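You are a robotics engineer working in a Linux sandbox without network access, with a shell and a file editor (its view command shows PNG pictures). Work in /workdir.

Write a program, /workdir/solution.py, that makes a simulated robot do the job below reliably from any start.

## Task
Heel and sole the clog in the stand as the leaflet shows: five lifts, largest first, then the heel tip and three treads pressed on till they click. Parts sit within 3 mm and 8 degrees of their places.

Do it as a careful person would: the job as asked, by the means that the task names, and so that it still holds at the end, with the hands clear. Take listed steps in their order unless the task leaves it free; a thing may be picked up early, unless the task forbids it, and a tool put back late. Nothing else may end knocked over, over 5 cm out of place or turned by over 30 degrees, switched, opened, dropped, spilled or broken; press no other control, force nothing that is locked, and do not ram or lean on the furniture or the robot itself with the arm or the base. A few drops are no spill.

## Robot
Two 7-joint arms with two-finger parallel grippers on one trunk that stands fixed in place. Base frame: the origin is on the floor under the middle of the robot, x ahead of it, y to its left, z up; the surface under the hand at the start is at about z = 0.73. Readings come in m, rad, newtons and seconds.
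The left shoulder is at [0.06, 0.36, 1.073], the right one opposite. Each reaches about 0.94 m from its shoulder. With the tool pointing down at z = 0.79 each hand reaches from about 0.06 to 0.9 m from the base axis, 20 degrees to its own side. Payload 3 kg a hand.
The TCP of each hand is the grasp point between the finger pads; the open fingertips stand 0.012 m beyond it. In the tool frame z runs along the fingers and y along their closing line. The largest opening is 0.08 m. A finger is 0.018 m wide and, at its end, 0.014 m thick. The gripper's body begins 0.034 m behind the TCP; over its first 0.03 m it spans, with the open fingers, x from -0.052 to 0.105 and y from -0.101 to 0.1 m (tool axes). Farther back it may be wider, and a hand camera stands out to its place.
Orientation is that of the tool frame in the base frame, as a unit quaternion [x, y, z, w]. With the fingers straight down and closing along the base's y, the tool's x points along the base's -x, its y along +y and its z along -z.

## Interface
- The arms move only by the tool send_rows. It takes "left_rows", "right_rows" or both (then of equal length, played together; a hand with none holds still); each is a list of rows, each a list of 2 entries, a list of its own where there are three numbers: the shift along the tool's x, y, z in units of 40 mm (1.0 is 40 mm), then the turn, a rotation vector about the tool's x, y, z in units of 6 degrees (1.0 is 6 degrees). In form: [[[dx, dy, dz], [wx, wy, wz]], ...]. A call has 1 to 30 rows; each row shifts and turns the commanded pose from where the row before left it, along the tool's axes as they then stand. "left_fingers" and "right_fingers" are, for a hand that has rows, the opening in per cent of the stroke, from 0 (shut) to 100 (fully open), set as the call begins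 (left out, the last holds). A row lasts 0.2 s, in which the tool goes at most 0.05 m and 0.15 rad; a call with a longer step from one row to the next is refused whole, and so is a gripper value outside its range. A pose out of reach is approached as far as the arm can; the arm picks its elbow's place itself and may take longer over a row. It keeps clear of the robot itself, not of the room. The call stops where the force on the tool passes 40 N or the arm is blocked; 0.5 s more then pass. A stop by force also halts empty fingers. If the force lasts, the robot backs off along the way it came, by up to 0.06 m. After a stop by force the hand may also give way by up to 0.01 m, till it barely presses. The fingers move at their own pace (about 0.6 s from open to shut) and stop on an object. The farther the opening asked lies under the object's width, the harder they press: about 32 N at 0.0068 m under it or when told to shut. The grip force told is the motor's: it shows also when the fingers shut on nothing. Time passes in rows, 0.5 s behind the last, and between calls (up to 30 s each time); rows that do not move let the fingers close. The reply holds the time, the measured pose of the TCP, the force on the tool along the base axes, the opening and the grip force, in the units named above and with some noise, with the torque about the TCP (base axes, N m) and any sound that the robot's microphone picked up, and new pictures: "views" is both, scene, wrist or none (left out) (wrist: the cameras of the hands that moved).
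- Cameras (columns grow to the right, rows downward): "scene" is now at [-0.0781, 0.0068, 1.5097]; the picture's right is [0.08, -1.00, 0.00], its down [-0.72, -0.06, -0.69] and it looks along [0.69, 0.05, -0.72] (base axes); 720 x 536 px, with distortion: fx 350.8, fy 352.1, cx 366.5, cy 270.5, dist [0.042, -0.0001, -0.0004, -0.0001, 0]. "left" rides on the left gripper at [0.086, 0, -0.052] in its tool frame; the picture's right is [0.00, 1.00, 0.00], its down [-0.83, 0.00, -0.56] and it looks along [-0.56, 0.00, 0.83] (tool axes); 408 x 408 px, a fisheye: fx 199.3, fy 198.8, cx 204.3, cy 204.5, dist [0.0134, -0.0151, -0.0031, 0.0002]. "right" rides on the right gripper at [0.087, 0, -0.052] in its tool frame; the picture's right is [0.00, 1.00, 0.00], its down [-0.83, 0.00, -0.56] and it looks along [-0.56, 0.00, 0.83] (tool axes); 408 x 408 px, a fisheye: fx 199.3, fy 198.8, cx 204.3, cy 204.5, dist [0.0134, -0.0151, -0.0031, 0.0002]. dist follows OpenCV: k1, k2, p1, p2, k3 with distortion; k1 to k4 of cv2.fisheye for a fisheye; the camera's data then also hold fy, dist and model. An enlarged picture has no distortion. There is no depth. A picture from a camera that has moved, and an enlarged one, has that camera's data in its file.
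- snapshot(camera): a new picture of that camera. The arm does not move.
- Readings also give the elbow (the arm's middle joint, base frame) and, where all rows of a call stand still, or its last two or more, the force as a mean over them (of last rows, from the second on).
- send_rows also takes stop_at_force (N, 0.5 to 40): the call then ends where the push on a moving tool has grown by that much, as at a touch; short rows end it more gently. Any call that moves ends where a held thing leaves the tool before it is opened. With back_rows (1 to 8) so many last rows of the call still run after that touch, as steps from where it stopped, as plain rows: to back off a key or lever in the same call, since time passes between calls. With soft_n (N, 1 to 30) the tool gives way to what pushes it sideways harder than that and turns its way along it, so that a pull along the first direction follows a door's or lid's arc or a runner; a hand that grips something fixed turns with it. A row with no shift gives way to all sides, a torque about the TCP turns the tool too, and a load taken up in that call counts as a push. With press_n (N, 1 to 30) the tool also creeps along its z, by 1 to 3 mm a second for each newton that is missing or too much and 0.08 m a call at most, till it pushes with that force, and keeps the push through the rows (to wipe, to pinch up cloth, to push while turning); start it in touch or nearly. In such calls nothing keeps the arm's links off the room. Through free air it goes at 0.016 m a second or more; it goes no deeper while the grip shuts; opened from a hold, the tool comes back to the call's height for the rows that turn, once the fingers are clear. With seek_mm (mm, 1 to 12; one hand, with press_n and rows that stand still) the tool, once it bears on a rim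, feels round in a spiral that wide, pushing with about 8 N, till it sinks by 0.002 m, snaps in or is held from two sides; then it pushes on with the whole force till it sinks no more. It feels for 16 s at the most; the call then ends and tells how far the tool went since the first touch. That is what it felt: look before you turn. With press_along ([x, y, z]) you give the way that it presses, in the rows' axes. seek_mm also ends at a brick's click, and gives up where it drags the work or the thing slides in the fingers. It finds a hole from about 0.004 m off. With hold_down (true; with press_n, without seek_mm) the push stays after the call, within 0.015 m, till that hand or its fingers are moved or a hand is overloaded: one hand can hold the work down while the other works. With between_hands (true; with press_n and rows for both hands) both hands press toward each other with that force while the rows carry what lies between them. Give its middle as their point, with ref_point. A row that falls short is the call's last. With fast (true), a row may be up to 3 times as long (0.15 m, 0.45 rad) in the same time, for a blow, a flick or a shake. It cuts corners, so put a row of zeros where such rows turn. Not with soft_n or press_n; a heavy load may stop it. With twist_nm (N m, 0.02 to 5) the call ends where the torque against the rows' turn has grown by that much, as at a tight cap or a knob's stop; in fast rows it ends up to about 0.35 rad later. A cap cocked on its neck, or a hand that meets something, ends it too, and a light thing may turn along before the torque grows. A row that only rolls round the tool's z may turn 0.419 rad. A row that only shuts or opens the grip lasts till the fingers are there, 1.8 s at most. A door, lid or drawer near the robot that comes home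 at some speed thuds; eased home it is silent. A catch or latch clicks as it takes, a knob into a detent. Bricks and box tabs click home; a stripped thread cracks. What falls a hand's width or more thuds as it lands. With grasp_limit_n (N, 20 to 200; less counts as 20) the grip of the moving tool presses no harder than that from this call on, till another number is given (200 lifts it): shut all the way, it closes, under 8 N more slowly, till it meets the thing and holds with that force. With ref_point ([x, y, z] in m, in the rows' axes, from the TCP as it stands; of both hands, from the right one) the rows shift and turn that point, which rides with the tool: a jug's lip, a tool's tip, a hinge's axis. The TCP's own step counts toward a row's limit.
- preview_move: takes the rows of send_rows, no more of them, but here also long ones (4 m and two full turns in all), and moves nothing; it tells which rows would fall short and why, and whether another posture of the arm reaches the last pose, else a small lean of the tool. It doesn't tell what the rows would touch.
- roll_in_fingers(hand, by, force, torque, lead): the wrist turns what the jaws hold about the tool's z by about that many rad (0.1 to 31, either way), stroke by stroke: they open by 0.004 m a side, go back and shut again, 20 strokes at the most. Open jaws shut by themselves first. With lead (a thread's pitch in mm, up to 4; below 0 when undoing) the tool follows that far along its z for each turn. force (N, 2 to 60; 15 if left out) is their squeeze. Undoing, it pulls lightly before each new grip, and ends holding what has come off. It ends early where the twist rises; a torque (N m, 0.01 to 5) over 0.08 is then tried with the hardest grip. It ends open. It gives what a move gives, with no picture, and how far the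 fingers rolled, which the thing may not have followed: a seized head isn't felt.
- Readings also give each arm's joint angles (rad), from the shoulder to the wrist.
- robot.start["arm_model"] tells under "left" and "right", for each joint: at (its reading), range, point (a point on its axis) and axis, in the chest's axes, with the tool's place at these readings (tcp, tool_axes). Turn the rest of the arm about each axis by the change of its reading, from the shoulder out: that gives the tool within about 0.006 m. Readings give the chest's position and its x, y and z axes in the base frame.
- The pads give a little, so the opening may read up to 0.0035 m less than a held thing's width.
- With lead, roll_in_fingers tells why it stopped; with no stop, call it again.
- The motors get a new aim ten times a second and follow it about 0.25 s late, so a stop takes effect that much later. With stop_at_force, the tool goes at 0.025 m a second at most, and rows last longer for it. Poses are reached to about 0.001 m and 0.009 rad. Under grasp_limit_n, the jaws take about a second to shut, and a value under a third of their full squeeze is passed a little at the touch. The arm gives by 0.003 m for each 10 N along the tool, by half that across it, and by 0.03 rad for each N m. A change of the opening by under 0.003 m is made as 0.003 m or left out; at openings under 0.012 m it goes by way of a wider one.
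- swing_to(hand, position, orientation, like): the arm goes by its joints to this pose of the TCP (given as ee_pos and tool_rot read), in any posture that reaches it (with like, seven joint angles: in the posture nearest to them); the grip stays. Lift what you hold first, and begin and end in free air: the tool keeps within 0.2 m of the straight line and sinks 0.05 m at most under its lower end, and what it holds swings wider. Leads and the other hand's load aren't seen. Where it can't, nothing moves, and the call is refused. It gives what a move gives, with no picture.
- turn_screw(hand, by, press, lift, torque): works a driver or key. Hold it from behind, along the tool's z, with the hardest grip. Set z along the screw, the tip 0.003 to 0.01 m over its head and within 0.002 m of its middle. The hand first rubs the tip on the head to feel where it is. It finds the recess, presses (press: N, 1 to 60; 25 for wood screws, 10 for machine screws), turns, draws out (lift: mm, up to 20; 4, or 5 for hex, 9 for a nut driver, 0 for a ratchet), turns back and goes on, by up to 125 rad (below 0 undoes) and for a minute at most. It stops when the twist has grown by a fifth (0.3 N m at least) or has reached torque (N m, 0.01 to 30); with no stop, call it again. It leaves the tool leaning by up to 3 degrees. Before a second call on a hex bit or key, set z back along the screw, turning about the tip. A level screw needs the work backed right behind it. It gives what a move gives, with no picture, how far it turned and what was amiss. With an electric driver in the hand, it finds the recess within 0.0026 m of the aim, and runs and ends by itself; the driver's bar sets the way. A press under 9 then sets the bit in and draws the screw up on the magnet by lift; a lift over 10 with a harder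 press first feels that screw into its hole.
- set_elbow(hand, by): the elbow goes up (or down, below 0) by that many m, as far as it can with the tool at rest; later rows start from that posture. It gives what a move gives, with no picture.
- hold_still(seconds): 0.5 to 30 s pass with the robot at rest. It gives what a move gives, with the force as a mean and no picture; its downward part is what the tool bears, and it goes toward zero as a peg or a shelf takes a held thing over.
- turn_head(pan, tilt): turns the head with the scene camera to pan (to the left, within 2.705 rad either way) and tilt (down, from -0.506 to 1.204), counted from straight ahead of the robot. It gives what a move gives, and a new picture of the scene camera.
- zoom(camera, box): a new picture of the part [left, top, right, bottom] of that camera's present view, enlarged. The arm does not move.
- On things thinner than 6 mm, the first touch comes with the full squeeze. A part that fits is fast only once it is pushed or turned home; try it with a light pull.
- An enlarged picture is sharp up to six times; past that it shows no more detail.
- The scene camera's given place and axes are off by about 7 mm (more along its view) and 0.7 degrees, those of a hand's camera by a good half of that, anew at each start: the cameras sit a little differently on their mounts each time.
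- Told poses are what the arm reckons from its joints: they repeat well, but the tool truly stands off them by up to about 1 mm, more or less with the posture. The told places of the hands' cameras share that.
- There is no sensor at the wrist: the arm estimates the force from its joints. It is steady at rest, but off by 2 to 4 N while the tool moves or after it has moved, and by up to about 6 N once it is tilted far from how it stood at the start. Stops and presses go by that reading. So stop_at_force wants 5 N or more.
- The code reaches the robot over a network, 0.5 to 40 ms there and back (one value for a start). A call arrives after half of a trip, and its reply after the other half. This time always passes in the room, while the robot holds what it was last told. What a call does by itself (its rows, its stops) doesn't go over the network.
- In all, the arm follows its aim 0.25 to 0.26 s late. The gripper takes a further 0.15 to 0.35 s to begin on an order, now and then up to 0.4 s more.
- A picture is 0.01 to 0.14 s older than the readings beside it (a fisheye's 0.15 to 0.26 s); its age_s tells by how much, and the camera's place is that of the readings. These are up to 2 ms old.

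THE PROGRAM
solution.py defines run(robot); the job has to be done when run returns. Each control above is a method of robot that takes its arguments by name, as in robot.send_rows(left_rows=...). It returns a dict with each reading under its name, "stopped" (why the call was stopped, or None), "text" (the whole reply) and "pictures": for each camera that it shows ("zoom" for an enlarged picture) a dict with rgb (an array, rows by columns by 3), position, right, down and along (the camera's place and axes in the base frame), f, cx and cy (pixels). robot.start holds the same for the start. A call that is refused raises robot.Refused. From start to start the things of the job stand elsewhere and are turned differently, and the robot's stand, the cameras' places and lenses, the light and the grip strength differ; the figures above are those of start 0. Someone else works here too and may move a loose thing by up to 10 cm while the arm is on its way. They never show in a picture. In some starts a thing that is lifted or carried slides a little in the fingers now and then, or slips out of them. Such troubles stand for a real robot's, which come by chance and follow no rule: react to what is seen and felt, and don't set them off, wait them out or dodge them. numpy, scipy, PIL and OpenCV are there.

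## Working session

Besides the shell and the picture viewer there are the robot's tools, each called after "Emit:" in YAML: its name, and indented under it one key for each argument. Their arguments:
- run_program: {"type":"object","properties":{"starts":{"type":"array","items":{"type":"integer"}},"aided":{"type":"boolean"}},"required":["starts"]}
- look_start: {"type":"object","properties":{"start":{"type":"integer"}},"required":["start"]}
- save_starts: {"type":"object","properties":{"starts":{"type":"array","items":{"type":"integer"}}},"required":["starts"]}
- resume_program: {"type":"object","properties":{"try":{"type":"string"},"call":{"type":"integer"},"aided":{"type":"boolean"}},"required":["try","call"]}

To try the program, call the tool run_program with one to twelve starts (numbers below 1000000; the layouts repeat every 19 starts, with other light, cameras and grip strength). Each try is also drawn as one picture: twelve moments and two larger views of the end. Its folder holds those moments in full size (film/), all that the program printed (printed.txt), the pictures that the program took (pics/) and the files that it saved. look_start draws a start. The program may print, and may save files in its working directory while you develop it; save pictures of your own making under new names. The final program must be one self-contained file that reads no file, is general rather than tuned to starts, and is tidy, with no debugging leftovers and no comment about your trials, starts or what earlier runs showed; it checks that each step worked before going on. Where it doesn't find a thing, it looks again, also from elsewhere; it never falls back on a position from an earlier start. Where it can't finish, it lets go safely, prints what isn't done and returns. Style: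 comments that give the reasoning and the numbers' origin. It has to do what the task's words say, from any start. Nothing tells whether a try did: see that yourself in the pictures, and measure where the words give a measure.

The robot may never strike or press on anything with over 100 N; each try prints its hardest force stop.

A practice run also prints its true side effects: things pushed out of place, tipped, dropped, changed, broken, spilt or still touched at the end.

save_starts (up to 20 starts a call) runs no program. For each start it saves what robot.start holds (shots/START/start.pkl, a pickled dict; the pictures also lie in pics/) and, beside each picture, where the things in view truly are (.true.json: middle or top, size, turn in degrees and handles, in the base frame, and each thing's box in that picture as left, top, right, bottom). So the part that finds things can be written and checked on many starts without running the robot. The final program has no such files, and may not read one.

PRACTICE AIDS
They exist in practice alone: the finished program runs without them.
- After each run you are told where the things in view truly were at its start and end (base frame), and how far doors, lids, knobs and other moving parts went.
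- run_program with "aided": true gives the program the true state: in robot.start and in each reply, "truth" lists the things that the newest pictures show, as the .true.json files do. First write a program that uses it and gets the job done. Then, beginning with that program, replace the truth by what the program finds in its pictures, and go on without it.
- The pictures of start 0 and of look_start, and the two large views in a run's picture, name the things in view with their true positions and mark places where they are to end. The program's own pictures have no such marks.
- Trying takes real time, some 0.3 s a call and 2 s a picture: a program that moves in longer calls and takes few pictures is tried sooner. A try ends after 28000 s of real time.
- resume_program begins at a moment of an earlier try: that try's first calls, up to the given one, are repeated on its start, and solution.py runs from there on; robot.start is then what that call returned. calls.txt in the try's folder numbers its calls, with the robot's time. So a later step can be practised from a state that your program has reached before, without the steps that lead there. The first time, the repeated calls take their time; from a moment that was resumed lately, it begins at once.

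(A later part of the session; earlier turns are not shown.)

```bash
cd /workdir && cat src/e_bench.py
```

```text
# ---------------------------------------------------------------------------------------------
# The bench: where the mat, the clog and the parts are, and how high everything stands
# ---------------------------------------------------------------------------------------------

CELL = 2.5
GRID_X, GRID_Y = np.arange(150, 1150, CELL), np.arange(-850, 850, CELL)
GRID = plane_grid(np.eye(4), GRID_X, GRID_Y, TABLE_Z + MAT_THICK / 2)
GRID_SHAPE = (len(GRID_X), len(GRID_Y))

LIKELY, SEEN, SURE = 0.3, 0.6, 0.8      # scores of a fit; the grain of wood or a shadow gets about 0.2
LYING = (10, 10, 1.0, 1, 1, 10)         # how far a part may lie off a guess: x, y, z and three turns
PROPPED = (10, 10, 10, 10, 10, 10)      # and one that has fallen on something


def disc(radius):
    return cv2.getStructuringElement(cv2.MORPH_ELLIPSE, (2 * int(round(radius / CELL)) + 1,) * 2)


def cells_of(points):
    cells = np.round((points - GRID[0])[:, :2] / CELL).astype(int)
    return np.clip(cells, 0, np.subtract(GRID_SHAPE, 1))


def heights_of(solids):
    """The top of the highest of some (solid, pose) over each cell of the grid; 0 where none is."""
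    heights = np.zeros(GRID_SHAPE, np.float32)
    for solid, where in solids:
        cells = cells_of(apply(where, solid.corners))
        window = tuple(slice(low, high + 1) for low, high in zip(cells.min(axis=0), cells.max(axis=0)))
        places = GRID.reshape(*GRID_SHAPE, 3)[window]
        tops = solid.top(where, places.reshape(-1, 3)[:, :2]).reshape(places.shape[:2])
        heights[window] = np.maximum(heights[window], tops)
    return heights


def on_grid(view):
    """A view's colours where it would see the bare bench."""
    return sample(view.lab, view.project(GRID).reshape(*GRID_SHAPE, 2))


def find_mat(view):
    """Roughly, the rectangle that is most teal inside and least around; None if there is none."""
    lab = on_grid(view)
    teal = (lab[..., 1] < -2.0) & (lab[..., 2] < 8) & view.sees(GRID).reshape(GRID_SHAPE)
    inner = tuple((2 * MAT.half[::-1] / CELL).astype(int))
    outer = tuple(((2 * MAT.half[::-1] + 80) / CELL).astype(int))
    best = (0.25, None)
    for yaw in range(-90, 90, 3):
        turn = cv2.getRotationMatrix2D((len(GRID_Y) / 2, len(GRID_X) / 2), -yaw, 1)
        turned = cv2.warpAffine(teal.astype(np.float32), turn, GRID_SHAPE[::-1])
        within, around = (cv2.boxFilter(turned, -1, size, normalize=False, borderType=cv2.BORDER_CONSTANT)
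                          for size in (inner, outer))
        _, score, _, cell = cv2.minMaxLoc((1.5 * within - 0.5 * around) / np.prod(inner))
        if score > best[0]:
            column, row = cv2.invertAffineTransform(turn) @ [*cell, 1]
            best = (score, pose(GRID_X[0] + row * CELL, GRID_Y[0] + column * CELL, TABLE_Z + MAT_THICK, yaw=yaw))
    return best[1]


class Relief:
    """How high things stand all over the bench, to keep the hand off them."""

    def __init__(self, heights):
        self.heights = heights
        self.grown = {margin: cv2.dilate(heights, disc(margin)) for margin in (2.5, 5.0, 10.0)}

    def depth(self, points, margin):
        """How far points would have to rise to be clear of all within margin of them."""
        return np.max(self.grown[margin][tuple(cells_of(points).T)] - points[:, 2])

    def clash(self, tool, opening, roomy=False, shut_to=np.inf):
        """How far the hand would have to rise from this pose to be clear, also while it shuts."""
        gaps = [opening, *np.arange(opening, min(shut_to, opening), -20)[1:]]
        finger = np.concatenate([FINGER_POINTS + [0, gap / 2, 0] for gap in gaps])
        return max(0.0, self.depth(apply(tool, np.r_[finger, finger * [1, -1, 1]]), 5.0 if roomy else 2.5) + 1.0,
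                   self.depth(apply(tool, HAND_POINTS), 10.0 if roomy else 5.0) + 3.0)

    def admits(self, arm, tool):
        """Whether an arm reaches a pose with its forearm clear."""
        return arm.reaches(tool) and self.depth(arm.forearm(tool), 10.0) < -4


class Bench:
    """All that is known of the bench."""

    def __init__(self):
        self.mat = self.clog = self.sample = None
        self.mounted = []
        self.spots = []                         # where something lies: {part: (pose, score)} each
        self.bare = np.zeros(GRID_SHAPE, bool)  # cells seen to bear nothing, or only a part
        self.pale = np.zeros(GRID_SHAPE, int)   # views that show a cell pale, less those that show it bare

    @property
    def unmounted(self):
        return [part for part in PARTS if part not in self.mounted]

    @property
    def loose(self):
        """The likeliest way to share the spots among the parts: {part: pose}."""
        parts = self.unmounted
        scores = np.array([[spot.get(part, (None, 0.0))[1] for part in parts] for spot in self.spots])
        pairs = zip(*linear_sum_assignment(scores.reshape(len(self.spots), len(parts)), maximize=True))
        return {parts[column]: self.spots[row][parts[column]][0] for row, column in pairs
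                if scores[row, column] > LIKELY}

    def ground(self, points):
        return self.mat[2, 3] - MAT_THICK * (MAT.beyond(self.mat, points) > 0)

    def rest(self, part, where, surface=None, nudge=0.0):
        """How a part lies at this place and heading, on the bare ground or on a map of heights.

        It rests on the facet, under its weight, of the hull of what is below it. With nudge, its
        weight is taken to act that much nearer to the low side."""
        flat = pose(*where[:2, 3], yaw=yaw_of(where))
        below = apply(flat, np.concatenate([share * part.rim for share in (1.0, 0.8, 0.55, 0.3)]))
        below[:, 2] = self.ground(below) if surface is None else surface[tuple(cells_of(below).T)]
        weight = apply(flat, part.centroid)
        weight[:2] += nudge * unit(np.sum((below - weight)[:, :2] * (below[:, 2:].mean() - below[:, 2:]), axis=0))
        planes = ConvexHull(np.r_[below, [weight]]).equations
        planes = planes[planes[:, 2] > 0.01]
        plane = planes[np.argmin(-(planes @ [*weight[:2], 0, 1]) / planes[:, 2])]
        height = -(plane @ [*where[:2, 3], 0, 1]) / plane[2]
        tilt = np.degrees(np.arccos(min(1.0, plane[2]))) * unit(np.cross(UP, plane[:3]))
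        return pose(*where[:2, 3], height, *tilt) @ pose(yaw=yaw_of(where))

    def stacked(self):
        """The mounted parts, as blockers."""
        return [(part.solid, self.clog @ part.seat, 1.0) for part in self.mounted]

    def blockers(self):
        """Both clogs with all that is on them."""
        return [(solid, self.clog, 1.5) for solid in CLOG.body + CLOG.stand] + self.stacked() \
            + [(solid, self.sample, 1.5) for solid in SAMPLE.body if self.sample is not None]

    def surface(self, without=None):
        """The heights of all known things but one part; 0 between them."""
        fixed = [blocker[:2] for blocker in self.blockers()] + [(solid, self.clog) for solid in CLOG.pins]
        return heights_of(fixed + [(part.solid, where) for part, where in self.loose.items() if part is not without])

    # -- finding things ------------------------------------------------------------------------

    def chart(self, overviews, views):
        """Find the mat's edges, the finished clog, the bare ground and the parts."""
        # Cloth of much the same colour can mislead a rough search, so the edges decide among several.
        roughs = [self.mat] + [rough for view in overviews if (rough := find_mat(view)) is not None]
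        self.mat, _ = max((fit(MAT, at_height(rough, self.clog[2, 3]), views, (20, 20, 0.05, 0.02, 0.02, 5),
                               self.blockers(), (25, 12, 6, 3, 2)) for rough in roughs), key=score_of)
        self.find_sample(overviews, views)
        self.spots = []
        for view in views:
            self.note_bare(view)
        self.find_parts(views, self.mat[:3, 3], np.inf)

    def guesses(self, shape, views):
        """Likely poses of a clog on the mat, best first: lying along it, then turned any way."""
        along = [yaw_of(self.mat) + side + off for side in (90, -90) for off in range(-9, 10, 3)]
        for yaws in (along, range(0, 360, 3)):
            hits = [search(view, [shape], pose(*tile), 30, yaws, 3.0)[0]
                    for tile in plane_grid(self.mat, np.arange(-120, 121, 60), np.arange(-300, 301, 60))
                    for view in views if view.sees(tile[None])[0]]
            yield [where for _, _, where in sorted(hits, key=lambda hit: -hit[0])]

    def find_clog(self, arm, views):
        """Find the clog in the first of an arm's views, and calibrate its camera on all of them."""
        uncalibrated, known = arm.mount, [] if self.clog is None else [self.clog]
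        for guesses in itertools.chain([known], self.guesses(CLOG, views[:1])):
            for self.clog in guesses[:5]:
                self.clog, score = calibrate(arm, views, self.clog, self.stacked())
                if score > SEEN:
                    return True
                arm.mount = uncalibrated
        return False

    def find_sample(self, overviews, views):
        """Find the finished clog. If that fails, it remains as ground that was never seen bare."""
        self.sample = None
        for guesses in self.guesses(SAMPLE, overviews):
            guesses = [guess for guess in guesses if apart(guess, self.clog)[0] > 90][:20]
            fits = [fit(SAMPLE, guess, self.best_views(views, guess[:3, 3] + 50 * UP, 5),
                        (10, 10, 0.3, 0.2, 0.2, 5), self.blockers(), (6, 4, 2.5)) for guess in guesses]
            where, score = max(fits, key=lambda result: result[1])
            if score > 0.55:
                self.sample = where
                return

    def best_views(self, views, place, count):
        """The views that show a place largest, most from above and least hidden."""
        ring = circle(place + 5 * UP, 35, np.arange(0, 360, 30))[0]
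        blockers = self.blockers()
        worth = [view.sees(ring, blockers).mean() ** 2 * view.scale(place) * unit(view.eye - place)[2] ** 2
                 for view in views]
        return [views[index] for index in np.argsort(worth)[::-1][:count] if worth[index] > 0.08]

    def likely_poses(self, part, view, near, radius):
        """Where a part may lie in the plane of near. A tread looks much the same either way round."""
        hits = search(view, [part], near, radius, range(0, 360, 10), 1.5, self.blockers())
        turned = next(hit for hit in hits if apart(hit[2], hits[0][2])[1] > 150)
        return [where for score, _, where in (hits[0], turned) if score > hits[0][0] - 0.15]

    def match(self, part, views, near, radius):
        """The best fit of a part lying on the ground within radius of a pose: (pose, score)."""
        guesses = []
        # A part that is about to tip over the mat's edge may lie flat or not.
        for where, nudge in itertools.product(self.likely_poses(part, views[0], near, radius), (-4, 4)):
            sight = views[0].eye - where[:3, 3]
            rise = self.rest(part, where, nudge=nudge)[2, 3] - where[2, 3]
            guess = self.rest(part, pose(*sight * rise / sight[2]) @ where, nudge=nudge)
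            if all(apart(guess, other)[1] > 2 for other in guesses):
                guesses.append(guess)
        return max((fit_part(part, guess, views, LYING, self.blockers()) for guess in guesses), key=score_of)

    def match_propped(self, part, view, near):
        """The best fit, in a close view, of a part that lies at any slope and either way up."""
        slopes = [tilt * pose(yaw=yaw)[:3, 0] for tilt, step in ((0, 360), (15, 60), (30, 45)) for yaw in range(0, 360, step)]
        guesses = [where for slope in slopes for where in self.likely_poses(part, view, pose(*near[:3, 3], *slope), 15)]
        fits, blockers = [], self.blockers()
        for side in (np.eye(4),) if part.is_lift else (np.eye(4), TURN_OVER):
            rough = sorted((fit(part, guess @ side, [view], PROPPED, blockers) for guess in guesses), key=score_of)
            for (where, _), reaches in itertools.product(rough[-3:], ((1.2, 0.8, 0.8), (2.5, 1.5, 1.2, 0.8))):
                where, score = fit_part(part, where, [view], PROPPED, blockers, reaches=reaches)
                # Set nearer or farther, the next size of lift looks much the same.
                off = abs(apply(where, THICK / 2 * UP)[2] - apply(near, THICK / 2 * UP)[2])
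                fits.append((where, score - 0.05 - 0.015 * max(0.0, off - 4)))
        return max(fits, key=score_of)

    def identify(self, views, near, radius):
        """How well each part fits what lies at a place: {part: (pose, score)}."""
        fits = {part: self.match(part, views, near, radius) for part in self.unmounted}
        if views[0].enlarged and max(map(score_of, fits.values())) < SURE:
            fits = {part: max(fits[part], self.match_propped(part, views[0], near), key=score_of) for part in fits}
        return fits

    def likely_places(self, parts, views, frames, reach):
        """Where one of the parts may lie within reach of one of the frames, best first."""
        blockers, leaflet, hits = self.blockers(), self.leaflet(), []
        for frame in frames:
            for view in self.best_views(views, frame[:3, 3], 2):
                found = search(view, parts, frame, reach, range(0, 360, 15), 2.0, blockers)
                hits += [(score * contrast(part, where, [view], blockers), where)
                         for score, part, where in found[:len(parts) + 3]
                         if score > 0.35 and not leaflet[tuple(cells_of(where[None, :3, 3])[0])]]
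        return [where for _, where in sorted(hits, key=lambda hit: -hit[0])]

    def find_parts(self, views, centre, radius):
        """Search the ground within radius of centre, and note the spots where a part may lie."""
        views = [view.brightened() for view in views]
        frames = [pose(*place[:2], self.ground(place[None])[0]) for place in
                  plane_grid(self.mat, np.arange(-330, 271, 60), np.arange(-540, 541, 60))]
        # Parts that hang over the mat's edge slope by 7 to 23 degrees.
        frames += [self.mat @ pose(*place, *14 * along) for place, along in zip(MAT.rim[::7], MAT.tangents[::7])]
        frames = [frame for frame in frames if np.linalg.norm(frame[:2, 3] - centre[:2]) < radius]
        places = []
        for where in self.likely_places(self.unmounted, views, frames, 30):
            if len(places) < len(self.unmounted) + 5 and all(apart(where, other)[0] > 25 for other in places):
                places.append(where)
        for where in places:
            if best := self.best_views(views, where[:3, 3], 3):
                self.forget(where)
                self.spots.append(self.identify(best, where, 12))

    def find_fallen(self, part, views, centre, radius):
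        """Note the spots where a part may lie on top of something: a clog, the stand, another part."""
        ground, surface = self.ground(GRID).reshape(GRID_SHAPE), self.surface(without=part)
        near_things = (cv2.dilate(surface, disc(22)) > 0)[::6, ::6]
        places = GRID.reshape(*GRID_SHAPE, 3)[::6, ::6][near_things]
        frames = [self.rest(part, pose(*place), np.maximum(ground, surface)) for place in places
                  if np.linalg.norm(place[:2] - centre[:2]) < radius]
        views, fits = [view.brightened() for view in views], []
        for guess in self.likely_places([part], views, [frame for frame in frames if tilt_of(frame) < 45], 12)[:60]:
            if best := self.best_views(views, guess[:3, 3], 3):
                where, score = fit_part(part, guess, best, PROPPED, self.blockers())
                if apart(guess, where)[0] < 25:
                    fits.append((where, score))
        others = [where for other, where in self.loose.items() if other is not part]
        noted = []
        for where, score in sorted(fits, key=score_of, reverse=True):
            if len(noted) < 4 and all(apart(where, other)[0] > 14 for other in others + noted):
                noted.append(where)
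                self.spots.append({part: (where, score)})

    def forget(self, where):
        """Strike out what was thought to lie at this place."""
        self.spots = [spot for spot in self.spots if apart(max(spot.values(), key=score_of)[0], where)[0] > 20]

    def confirm(self, fits):
        """Note what has been seen at a spot from close by. This outweighs every guess from afar."""
        part = max(fits, key=lambda candidate: score_of(fits[candidate]))
        where, best = fits[part]
        self.forget(where)
        # Where two parts fit about as well, the other spots decide.
        self.spots.append({rival: (lying, 2 + score) for rival, (lying, score) in fits.items()
                           if score > max(SEEN, best - 0.06)})
        self.bare |= cv2.dilate(heights_of([(part.solid, where)]), disc(8)) > 0

    # -- what stands in the hand's way ---------------------------------------------------------

    def note_bare(self, view):
        """Note where a view shows the colour of the mat or the table that belongs there."""
        lab = on_grid(view).reshape(-1, 3)
        hue = lab[:, 1:] / (lab[:, :1] + 16)                # the same in light and shade
        beyond, seen = MAT.beyond(self.mat, GRID), view.sees(GRID)
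        seen[seen] = ~hidden(view.eye, GRID[seen], view.blockers + self.blockers())
        in_front = GRID[:, 0] < self.mat[0, 3]
        samples = [hue[seen & (beyond < -5)], hue[seen & in_front & (beyond > 5) & (beyond < 150)]]
        if min(map(len, samples)) < 500:
            return
        mat, table = (np.median(colours, axis=0) for colours in samples)
        odd = np.linalg.norm(hue - np.where(beyond[:, None] < 0, mat, table), axis=1) / np.linalg.norm(mat - table)
        bare = seen & (odd < 0.45)
        # The brown pictures on the leaflet are islands.
        patches = cv2.connectedComponents(bare.reshape(GRID_SHAPE).astype(np.uint8))[1]
        bare = np.isin(patches, np.unique(patches.ravel()[bare & (in_front | (beyond < 12))]))
        self.bare |= bare
        self.pale += (seen & ~in_front & (beyond > 5) & (np.linalg.norm(hue, axis=1) < 0.2)).reshape(GRID_SHAPE)
        self.pale -= bare

    def leaflet(self):
        """The cells from the foot of the leaflet on: the only pale, wide thing behind the mat."""
        pale = cv2.morphologyEx((self.pale > 0).astype(np.uint8), cv2.MORPH_OPEN, np.ones((2, 40)))
        return np.maximum.accumulate(pale, axis=0) > 0

    def relief(self, without=None):
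        unknown = ~self.bare & (cv2.dilate(self.surface(), disc(8)) == 0)
        unknown = cv2.morphologyEx(unknown.astype(np.uint8), cv2.MORPH_OPEN, disc(5)) > 0
        # The leaflet leans back at 63 degrees and is 265 mm high; nothing else reaches 90 mm.
        leaflet = self.leaflet()
        heights = self.ground(GRID).reshape(GRID_SHAPE) + np.where(
            leaflet, np.minimum(2.0 * CELL * leaflet.cumsum(axis=0) + 10, 275), 90 * unknown)
        return Relief(np.maximum(heights, self.surface(without)).astype(np.float32))

    def free_places(self, start):
        """Level places with room for the hand all round, by the length of the way from start to the clog."""
        def room(blocked):
            return CELL * cv2.distanceTransform((~blocked).astype(np.uint8), cv2.DIST_L2, 5)

        raised = self.relief().heights - self.ground(GRID).reshape(GRID_SHAPE)
        mat_edge = abs(MAT.beyond(self.mat, GRID)).reshape(GRID_SHAPE) < CELL
        free = (room((raised > 1) | mat_edge) > 62) & (room(raised > 30) > 125)
        places = GRID.reshape(*GRID_SHAPE, 3)[::8, ::8][free[::8, ::8]]
        places[:, 2] = self.ground(places)
        return places[np.argsort(sum(np.linalg.norm(places - end, axis=1) for end in (start, self.clog[:3, 3])))]
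```

```bash
cd /workdir && sed -n 1,290p src/f_job.py
```

```text
# ---------------------------------------------------------------------------------------------
# The job
# ---------------------------------------------------------------------------------------------

TRAVEL_Z = TABLE_Z + 160            # a carried part then clears the finished heel by 40 mm
TIP_GAP = 2.5                       # the fingertips stay this far above a part's underside
RELEASE = 8.0                       # the fingers open by this much to let go
EMPTY = 25.0                        # jaws that shut to less hold no part: squeezed, a tread is 27 mm
MEETING = (400, 0, TABLE_Z + 300)   # where the two hands meet, clear of clogs and leaflet
APPROACH = 22.0                     # from this far off, the fingers close in on a part
OBLIQUE, DETOUR = 15, 30            # costs of a grip that isn't square, and of having to grip anew


def raised(matrix, by):
    return pose(z=by) @ matrix


def short_of(where, stance, by):
    """A tool pose on the straight way to a stance on a part's face."""
    return where @ pose(z=-by * np.sign(stance[2, 2])) @ stance


def upside_down(grip):
    return grip[2, 2] > 0


@functools.cache
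def grips(part):
    """Ways to take a part: (cost, the tool's pose in the part's frame, the width between the jaws).

    Only square grips will do to mount it. Where there is no room for one, any grip that friction
    holds will do to bring it into the open."""
    ways = [(2 * index, hand_down(x, 0, 0, yaw)) for index, (x, yaw) in enumerate(part.grips)]
    ways += [(OBLIQUE + abs(aside), hand_down(*part.centroid, yaw) @ pose(x=aside))
             for yaw in range(0, 360, 5) for aside in (0, -5, 5, -10, 10)]
    result = []
    for lean in (0, 10, -10, 20, -20, 30, 40, 50):
        # Only the lowest 4 mm of a pad bear well on a part; when it leans, that is one of its corners.
        pad = apply(pose(about_y=lean), filled((-9, 9), (0, 0), (0, FINGER_TIP), (0.5, 1, 0.5)))
        lowest = pad[:, 2].max()
        bearing = pad[pad[:, 2] > lowest - 4, 0]
        half, middle = np.ptp(bearing) / 2, (bearing.min() + bearing.max()) / 2
        for cost, frame in ways:
            rim, outward = apply(inverse(frame), part.rim), part.outward @ frame[:3, :3]
            between = np.flatnonzero(abs(rim[:, 0]) < half)
            touched = between[[rim[between, 1].argmin(), rim[between, 1].argmax()]]
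            # Where the edge of a pad bears on a slanting side, it tends to squeeze the part out.
            slant = np.max(np.degrees(np.arcsin(abs(outward[touched, 0]))) * (abs(rim[touched, 0]) > half - 1.6))
            # Contacts that do not face each other turn it.
            (x, y, _), (other_x, other_y, _) = rim[touched]
            skew = np.degrees(np.arctan(abs((x - other_x) / (y - other_y))))
            if slant < 22:
                square = cost < OBLIQUE
                grip = raised(frame @ pose(-middle, (y + other_y) / 2, about_y=lean), lowest + TIP_GAP)
                result.append((cost + (slant + skew / 4) * (not square) + 0.6 * abs(lean), square, grip,
                               np.ptp(rim[abs(rim[:, 0]) < 11, 1])))
    return result


def is_square(part, grip):
    return not upside_down(grip) and any(
        abs(wrap(yaw_of(grip) - yaw)) < 6 and np.hypot(grip[0, 3] - x, grip[1, 3]) < 8 for x, yaw in part.grips)


def beside(tool):
    """The pose from which the camera sees, past the held part, the posts that it is to go on."""
    return at_height(pose(*-45 * unit(tool[:3, 0] * [1, 1, 0])) @ tool, TRAVEL_Z)


class Cobbler:
    """Works through the job with one arm at a time."""

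    def __init__(self, robot):
        self.robot = robot
        self.arms = [Arm(robot, "left"), Arm(robot, "right")]
        self.arm = self.arms[0]                 # the one at work; the other is parked
        self.bench = Bench()
        self.grip = None                        # the tool's pose in the frame of the part it holds
        self.surveyed = False
        self.disturbed = None                   # where something went wrong, till it is looked at
        self.tried = []                         # tool poses in which the present part was gone for

    # -- getting about -------------------------------------------------------------------------

    def go(self, *poses):
        if not self.arm.move(*poses):
            raise Trouble(self.arm.reading["stopped"])

    def rise(self):
        if self.arm.aim[2, 3] < TRAVEL_Z - 2:
            self.go(at_height(self.arm.aim, TRAVEL_Z))

    def travel(self, goal):
        self.rise()
        # Where the upper arm passes upright, joints 1 and 3 can wind up against each other till
        # one is at its limit. In that same posture they unwind with the tool nearly at rest.
        arm = self.arm
        if abs(arm.joints[2]) > 1.3:
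            upright = at_height(arm.aim, TRAVEL_Z + 30)
            upright[:2, 3] = arm.shoulder[:2] + 455 * unit((arm.aim[:3, 3] - arm.shoulder)[:2])
            self.cross(upright)
            first, _, third, elbow, _, wrist, last = arm.joints
            arm.swing(upright, [first + third, 0.0, 0.0, elbow, 0.0, wrist, last])
            DBG('unwound','',(round(third,2),np.round(arm.joints,2)))
        self.cross(goal)

    def cross(self, goal):
        """Cross over to a pose. The hand draws back to turn if it lacks the room or the reach."""
        arm, relief = self.arm, self.bench.clog is not None and self.bench.relief()
        for back in (pose(x=-distance) for distance in (0, 80, 160)):
            route = [back @ arm.aim] + arm.turning_path(back @ arm.aim, back @ goal) + [goal]
            if not relief or all(relief.clash(tool, STROKE) == 0 and arm.stretch(tool) < 712 for tool in route[1:-2]):
                break
        self.go(*route)

    def park(self):
        """Draw the hand back in front of its shoulder, out of the other's way and of the head's view."""
        self.travel(hand_down(380, 480 * self.arm.outward, TABLE_Z + 270, 180))

    def use(self, arm):
        if arm is not self.arm:
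            self.park()
            self.arm = arm

    def overlook(self, place, z=TRAVEL_Z, heading=None):
        """Bring a hand camera as nearly over a place as can be. False if none gets there."""
        relief, blockers, options = self.bench.relief(), self.bench.blockers(), []
        ring = circle(place + THICK * UP, 25, np.arange(0, 360, 30))[0]
        for arm, yaw, back, lean in itertools.product(self.arms, range(0, 360, 30), (80, 40, 0), (0, 20)):
            tool = hand_down(*place[:2], z, yaw) @ pose(x=-back, about_y=lean)
            turn = arm.twist(tool) - arm.twist(arm.aim) if heading is None else 5 * wrap(yaw - heading)
            cost = abs(turn) / 10 - back / 2 + lean + arm.stretch(tool) / 8 + 15 * (arm is not self.arm)
            if arm.reaches(tool) and arm.stretch(tool) < 712:
                veiled = heading is None and hidden((tool @ arm.mount)[:3, 3], ring, blockers).mean()
                options.append((cost + 150 * veiled, arm, tool))
        for _, arm, tool in sorted(options, key=lambda option: option[0]):
            if relief.clash(tool, STROKE, roomy=True) == 0:
                self.use(arm)
                self.travel(tool)
                return True
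        return False

    # -- looking -------------------------------------------------------------------------------

    def find_mat(self):
        for pan, tilt in ((0.0, 0.8), (0.5, 0.8), (-0.5, 0.8), (0.0, 0.5), (0.0, 1.1)):
            mat = find_mat(View(self.robot.turn_head(pan=pan, tilt=tilt)["pictures"]["scene"]))
            if mat is not None:
                return mat
        raise Trouble("the mat is not to be seen")

    def tour(self, arm, shift):
        """Views of an arm's half of the mat: an overview, two from the front, two from behind the clog."""
        self.use(arm)
        views = []
        for x, y, z, yaw in ((-60, 60, 1040, 180), (-150, 130, 950, 180), (-150, 360, 950, 180),
                             (-10, 360, 950, 0), (-10, 110, 950, 0)):
            tool = self.bench.mat @ hand_down(x + shift, arm.outward * (y + shift), z - self.bench.mat[2, 3], yaw)
            while arm.stretch(tool) > 695:
                tool = pose(*5 * unit((arm.shoulder - tool[:3, 3]) * [1, 1, 0])) @ tool
            if arm.reaches(tool):
                self.travel(tool)
                views.append(arm.look())
        find_pads(arm, views)
        return views

    def survey(self, shift):
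        """Calibrate both hand cameras and find everything afresh. Returns the views."""
        bench = self.bench
        if bench.mat is None:
            bench.mat = self.find_mat()
        right, left = (self.tour(arm, shift) for arm in self.arms[::-1])
        if not (bench.find_clog(self.arms[0], left) or bench.find_clog(self.arms[1], right)):
            bench.mat = bench.clog = None
            return []
        for arm, views in ((self.arms[1], right), (self.arms[0], left)):
            bench.clog, _ = calibrate(arm, views, bench.clog, bench.stacked())
        bench.chart(left[:1] + right[:1], left + right)
        self.surveyed = True
        return left + right

    def look_round(self, place):
        """Look at the bench round a place from four sides. Returns the views."""
        views = []
        for heading in (180, 270, 0, 90):
            if self.overlook(place + 80 * pose(yaw=heading)[:3, 0], TRAVEL_Z + 60, heading):
                views.append(self.arm.look())
                self.bench.note_bare(views[-1])
        self.bench.find_parts(views, place, 190)
        return views

    def searches(self, part):
        """Search ever more widely for a part, with a pause after each search."""
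        bench = self.bench
        place, self.disturbed = self.disturbed, None
        if self.surveyed and place is None and part in bench.loose:
            place = bench.loose[part][:3, 3]
            yield
        if self.surveyed and place is not None:
            views = self.look_round(place)
            yield
            bench.find_fallen(part, views, place, 190)
            yield
        for shift in (0, 40, -40):
            if views := self.survey(shift):
                yield
                bench.find_fallen(part, views, bench.mat[:3, 3], np.inf)
                yield

    def inspect(self, near):
        """See from close by what lies at a place. Returns how well each part fits it."""
        bench, fits = self.bench, {}
        if self.overlook(near[:3, 3]):
            view = self.arm.look_at(apply(near, box((-38, 38), (-38, 38), (THICK / 2,))), 0)
            fits = bench.identify([view], near, 12)
            found = max(fits, key=lambda candidate: fits[candidate][1]); DBG('inspect',self.wanted.name,{p.name:round(f[1],2) for p,f in fits.items() if f[1]>.25},fits[found][0],view,found)
        bench.forget(near)
        if any(score > SEEN for _, score in fits.values()):
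            bench.confirm(fits)
        return fits

    def locate(self, part):
        """The pose of a loose part, as just seen from close by."""
        bench = self.bench
        self.wanted = part; DBG('locate',part.name,'')
        for _ in self.searches(part):
            for _ in range(8):
                if part in bench.loose:
                    fits = self.inspect(bench.loose[part])
                    if part in fits and bench.loose.get(part) is fits[part][0]:
                        return bench.loose[part]
        raise NotFound("it is not to be seen")

    def find_posts(self, part):
        """Measure anew where the clog is, as this arm sees it in this posture, round a part's posts."""
        bench, arm = self.bench, self.arm
        window = box(part.seat[0, 3] + np.array([-32, 32]), (-36, 36), (part.seat[2, 3], PIN_TOP))
        view = arm.look_at(apply(bench.clog, window), 0)
        blockers = bench.stacked() + [(part.solid, view.tool @ inverse(self.grip), 2.0)]
        clog, score = max((fit(CLOG, bench.clog, [view], (2, 2, 0.4, 0.1, 0.1, 0.5), blockers, reaches)
                           for reaches in ((3.0, 2.0, 1.2, 0.8), (8.0, 5.0, 3.0, 2.0, 1.2, 0.8))), key=score_of)
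        DBG('posts',part.name,(difference(bench.clog,clog).round(2),round(score,2)),clog,view,CLOG)
        self.surveyed = score > 0.5
        if self.surveyed:
            bench.clog = clog
        return self.surveyed

    def measure_grip(self, part, widely=True):
        """See how the part really sits in the fingers. False if that is not clear."""
        arm = self.arm
        view = arm.look_at(apply(arm.tool @ inverse(self.grip), part.solid.corners), 9)
        if arm.opening < EMPTY:
            raise Trouble("it is not in the fingers")
        grip, score = fit_held(part, view, self.grip, widely)
        DBG('grip',part.name,(difference(inverse(self.grip),inverse(grip)).round(2),round(score,2),round(arm.opening,1)),view.tool@inverse(grip),view,part)
        if score > SEEN:
            self.grip = grip
        return score > SEEN

    # -- picking up and setting down -----------------------------------------------------------

    def seating(self, arm, part, grip, width, relief):
        """The tool's pose for letting go of a part on the clog; None if this grip won't do."""
        tool = self.bench.clog @ part.seat @ grip
        if tilt_of(tool) > 14 or not is_square(part, grip) or not (arm.reaches(tool) and arm.reaches(beside(tool))):
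            return None
        # The palm meets the pins before the first lifts are down. They slide the rest of the way.
        rise = relief.clash(tool, width + RELEASE)
        return raised(tool, rise) if rise <= (PIN_TOP - THICK - part.seat[2, 3] if part.is_lift else 2.5) else None

    def plans(self, part, where):
        """The grasps that have room, best first: (cost, arm, grip, opening, shift along the jaws).

        With the jaws wider, the hand can stand to one side; they then draw the part to their middle."""
        relief = self.bench.relief(without=part)
        side = TURN_OVER if where[2, 2] < 0 else np.eye(4)
        untried = sorted(((cost + abs(aside) / 2 + 12 * (not roomy) + DETOUR * (not square), square, side @ grip, width, aside, roomy)
                          for cost, square, grip, width in grips(part)
                          for aside in (0, -8, 8, -16, 16) for roomy in (True, False)), key=lambda way: way[0])
        found = []
        for cost, square, grip, width, aside, roomy in untried:
            # The cost of a way can only grow when it is tried, so no later one beats these.
            found.sort(key=lambda plan: plan[0])
            while found and found[0][0] <= cost:
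                yield found.pop(0)
            stance, opening = grip @ pose(y=aside), width + 2 * abs(aside) + (11 if roomy else 7)
            tool = where @ stance
            if opening > STROKE or not (arms := [arm for arm in self.arms if relief.admits(arm, tool)]):
```

```bash
cd /workdir && sed -n 291,560p src/f_job.py
```

```text
                continue
            # About half the part's thickness must stay between the pads.
            if (rise := relief.clash(tool, opening, roomy, width)) > 3.0 \
                    or relief.clash(short_of(where, stance, APPROACH), opening) > 0:
                continue
            grip = inverse(where) @ raised(where @ grip, rise)
            cost += 3 * rise + 25 * sum(np.all(np.less(apart(tool, earlier), (12, 25))) for earlier in self.tried)
            for arm in arms:
                detour = square and not upside_down(grip) and self.seating(arm, part, grip, width, relief) is None
                found.append((cost + DETOUR * detour + 3 * (arm is not self.arm)
                              + max(0, arm.stretch(tool) - 670) / 4, arm, grip, opening, aside))
        yield from sorted(found, key=lambda plan: plan[0])

    def seize(self, arm, part, where, stance):
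        """Close in on a part and shut the fingers on it. Returns the tool's pose in its frame."""
        if not arm.feel(short_of(where, stance, APPROACH), 5.0):
            raise Trouble("the hand met something on its way")
        # A last look, for someone may have moved it meanwhile.
        view = arm.look_at(apply(where, part.solid.corners))
        seen, score = fit(part, where, [view], (3, 3, 1, 1.5, 1.5, 5), self.bench.blockers())
        DBG('last',part.name,(difference(where,seen).round(2),round(score,2)),seen,view,part)
        if score < 0.5 or apart(where, seen)[0] > 5:
            raise Trouble("it has moved")
        level = pose(*(seen - where)[:3, 3]) @ where @ pose(yaw=difference(where, seen)[5])
        if not (arm.feel(short_of(level, stance, 14), 4.0) and arm.feel(level @ stance, 2.0)) \
                and apart(level @ stance, arm.tool)[0] > 3:
            raise Trouble("the fingers met something beside it")
        arm.grip(0)
        if arm.opening < EMPTY:
            raise Trouble("the fingers shut on nothing")
        return inverse(seen) @ arm.tool

    def pick(self, part):
        where = self.locate(part)
        for _, arm, grip, opening, aside in itertools.islice(self.plans(part, where), 10):
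            stance = grip @ pose(y=aside)
            self.use(arm)
            arm.grip(opening)
            self.travel(at_height(short_of(where, stance, APPROACH), TRAVEL_Z))
            if arm.previews_well(where @ stance):
                break
        else:
            raise Trouble("there is no room for the hand round it")
        DBG('plan',part.name,(arm.side,'cost',round(_),'yaw',round(yaw_of(grip)),'tilt',round(tilt_of(grip)),round(opening),aside,grip[:3,3].round(1)))
        self.tried.append(where @ stance)
        self.grip = self.seize(arm, part, where, stance) @ pose(y=-aside)
        self.bench.forget(where)
        self.go(raised(arm.aim, 20))
        self.rise()
        self.measure_grip(part)

    def turn_over(self, part):
        """Pass a part that lay upside down to the other hand, which takes it by its top."""
        giver, (taker,) = self.arm, (arm for arm in self.arms if arm is not self.arm)
        self.park()
        homes = [(arm, arm.aim, arm.joints) for arm in (giver, taker)]
        # The two pairs of fingers close across each other, and the cameras stand either side of upright.
        _, _, stance, width = min((way for way in grips(part) if abs(way[2][:3, 1] @ self.grip[:3, 1]) < 0.4),
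                                  key=lambda way: way[0])
        x, y = stance[:2, 0] + self.grip[:2, 0]
        where = pose(*MEETING, about_x=-90 * taker.outward) @ pose(yaw=-90 * taker.outward - np.degrees(np.arctan2(y, x)))
        try:
            taker.grip(width + 14)
            if not (giver.swing(where @ self.grip, giver.joints) and taker.swing(short_of(where, stance, 70), taker.joints)):
                raise Trouble("the hands do not get together")
            self.measure_grip(part)
            grip = self.seize(taker, part, giver.tool @ inverse(self.grip), stance)
            giver.grip(giver.opening + RELEASE + 2)
            self.arm, self.grip = taker, grip
        finally:
            if self.arm is giver:
                taker.grip(width + 14)
            for arm, home, joints in sorted(homes, key=lambda entry: entry[0] is self.arm):
                if tilt_of(arm.aim) > 10 and not (arm.move(arm.aim @ pose(z=-50)) and arm.swing(home, joints)):
                    arm.swing(home, joints)
        self.measure_grip(part)

    def let_go(self):
        self.arm.grip(self.arm.opening + RELEASE + 2)
        self.grip = None
        self.rise()

    def set_down(self, part):
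        """Lay the held part flat in an open place, if possible so that it can be taken with a square grip."""
        arm, relief = self.arm, self.bench.relief()
        heading = yaw_of(arm.tool @ inverse(self.grip))
        side = TURN_OVER if upside_down(self.grip) else np.eye(4)
        places = self.bench.free_places(arm.tool[:3, 3])
        for limit, place, turn in itertools.product((DETOUR, np.inf), places, (0, 45, -45, 90, -90)):
            where = pose(*place, yaw=heading + turn) @ side
            tool = where @ self.grip
            if relief.admits(arm, tool) and (rise := relief.clash(tool, arm.opening + RELEASE)) < 15 \
                    and next(self.plans(part, where), [np.inf])[0] < limit:
                break
        else:
            raise Trouble("there is no free place to lay it")
        DBG('setdown',part.name,(place,turn,rise))
        self.travel(at_height(tool, TRAVEL_Z))
        if arm.feel(raised(tool, rise + 12), 5.0):
            arm.feel(raised(tool, rise), 1.5)
        if arm.opening < EMPTY:
            raise Trouble("it is not in the fingers")
        self.bench.confirm({part: (where, 1.0)})
        self.let_go()

    # -- mounting ------------------------------------------------------------------------------

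    def mount(self, part, seek):
        """Put the held part on its posts and let go. False if its grip does not allow that."""
        arm, bench, relief = self.arm, self.bench, self.bench.relief()
        over = (PIN_TOP if part in HEEL_PARTS else STUD_TOP) - part.seat[2, 3]

        def lifted(by):
            return raised(bench.clog @ part.seat @ self.grip, by)

        def goal():
            return self.seating(arm, part, self.grip, arm.opening, relief)

        def on_top():
            # The posts' tapered ends go 3.5 mm or more into a socket before they bind.
            return arm.tool[2, 3] > lifted(over - 2.2)[2, 3] and not arm.clicked

        if goal() is None:
            return False
        arm.clicked = False
        self.travel(beside(lifted(0)))
        if not (self.measure_grip(part) and self.find_posts(part)) or goal() is None:
            return False
        self.go(at_height(lifted(0), TRAVEL_Z), lifted(over + 8))
        if not self.measure_grip(part, widely=False):
            raise Trouble("it has shifted in the fingers")
        if (end := goal()) is None:
            return False
        self.go(lifted(over + 2.5))
        arm.settle(lifted(over + 2.5))
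        arm.feel(lifted(over - 6), 1.2)
        DBG('touch',part.name,(difference(lifted(0),arm.tool).round(2),over,arm.clicked))
        if on_top() and seek:
            arm.press(10, seek_mm=5)
            DBG('seek',part.name,(difference(lifted(0),arm.tool).round(2),arm.reading['text'][:300]))
        if on_top():
            raise Trouble("it sits on top of its posts")
        if part.is_lift:
            arm.feel(at_height(arm.aim, end[2, 3] + 0.5), 3.0)
        else:
            arm.press_till_click()
        DBG('down',part.name,(difference(lifted(0),arm.tool).round(2),arm.clicked,arm.reading[arm.side+'_ft_force']))
        if arm.opening < EMPTY:
            raise Trouble("it is not in the fingers")
        self.let_go()
        return True

    def seen_on_seat(self, part):
        """How far the part is off its place on the clog (six numbers); None if it is not there."""
        seat = self.bench.clog @ part.seat
        view = self.arm.look_at(apply(seat, part.solid.corners), 12)
        fits = [fit(part, raised(seat, z), [view], (1, 1, 2, 2, 2, 3), reaches=reaches)
                for z in (0, 3, 6, 10, 15) for reaches in ((1.2, 0.8, 0.8), (3.0, 2.0, 1.2, 0.8))]
        where, score = max(fits, key=lambda result: result[1] - 0.01 * apart(seat, result[0])[0])
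        DBG('seat',part.name,(difference(seat,where).round(2),round(score,2)),where,view,part)
        off = difference(seat, where)
        return off if score > SEEN and np.linalg.norm(off[:2]) < 3 else None

    def fell_into_place(self, part):
        """Whether a part that has just slipped out has dropped onto its posts."""
        seat = (self.bench.clog @ part.seat)[:3, 3]
        over_it = np.linalg.norm((self.disturbed - seat)[:2]) < 25
        return over_it and self.overlook(seat) and self.seen_on_seat(part) is not None

    def press_home(self, part):
        """Press a part down with the fingertips; on a lift they stand either side of the pins."""
        arm = self.arm
        stances = [self.bench.clog @ part.seat @ hand_down(2 * (part in HEEL_PARTS), 0, THICK + FINGER_TIP, yaw) for yaw in (0, 180)]
        tool = min(stances, key=lambda stance: abs(arm.twist(stance)))
        arm.grip(14 if part.is_lift else 0)
        self.travel(at_height(tool, TRAVEL_Z))
        if arm.feel(raised(tool, 15), 4.0):
            arm.feel(raised(tool, -1), 1.5)
        if part.is_lift:
            arm.press(10)
        else:
            arm.press_till_click()
        DBG('pressed',part.name,(difference(tool,arm.tool).round(2),arm.clicked))
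        self.rise()
        arm.grip(60)

    def secure(self, part):
        """Make sure that a part is home: by its click, or, for a lift, by where it lies."""
        for pressed in (False, True):
            off = self.seen_on_seat(part)
            # The task allows 3 mm and 8 degrees; the picture is good to a third of that.
            lies_well = off is not None and np.linalg.norm(off[:3]) < 2.2 and np.linalg.norm(off[3:]) < 5
            if self.arm.clicked or lies_well and (part.is_lift or pressed):
                return
            if pressed or off is None:
                raise Trouble("it is not on its place")
            self.press_home(part)

    def recover(self):
        """After a mishap: keep what is still held, or else open the hand, and get clear."""
        arm = self.arm
        if self.grip is not None:
            arm.grip(0)
            if arm.opening < EMPTY:
                self.grip = None
                DBG('LOST','',arm.tool[:3,3].round())
        if self.grip is None:
            self.disturbed = arm.tool[:3, 3]
            arm.grip(max(arm.opening + RELEASE, 40))
        self.rise()

    def deliver(self, part, mishaps):
        """Take the held part to the clog. False if it had to be laid down for a new grip instead."""
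        if mishaps < 3 and upside_down(self.grip):
            self.turn_over(part)
        if mishaps < 3 and self.mount(part, seek=mishaps > 0):
            return True
        self.set_down(part)
        return False

    def fit_on(self, part):
        """Fetch a part and put it on, in as many tries as it reasonably takes."""
        self.tried, mishaps, slipped = [], 0, False
        for _ in range(14):
            try:
                placed, slipped = slipped and self.fell_into_place(part), False
                if self.grip is None and not placed:
                    self.pick(part)
                    mishaps = 0
                if placed or self.deliver(part, mishaps):
                    self.secure(part)
                    self.bench.mounted.append(part)
                    self.disturbed = None
                    return
            except NotFound:
                raise
            except Trouble as trouble:
                print(f"{part.name}: {trouble}; trying again")
                held = self.grip is not None
                self.recover()
                mishaps, slipped = mishaps + 1, held and self.grip is None
        raise Trouble("it could not be put on")

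    def work(self):
        for self.arm in self.arms:
            self.park()
        for part in PARTS:
            try:
                self.fit_on(part)
            except Trouble as trouble:
                print(f"{part.name}: {trouble}")
                if self.grip is not None:
                    self.set_down(part)
                break
        self.park()


def run(robot):
    cobbler = Cobbler(robot)
    try:
        cobbler.work()
    except (Trouble, robot.Refused) as trouble:
        print("Stopped:", trouble)
    left = ", ".join(part.name for part in cobbler.bench.unmounted)
    print("Not done: " + left if left else "Done: all nine parts are on the clog.")
```

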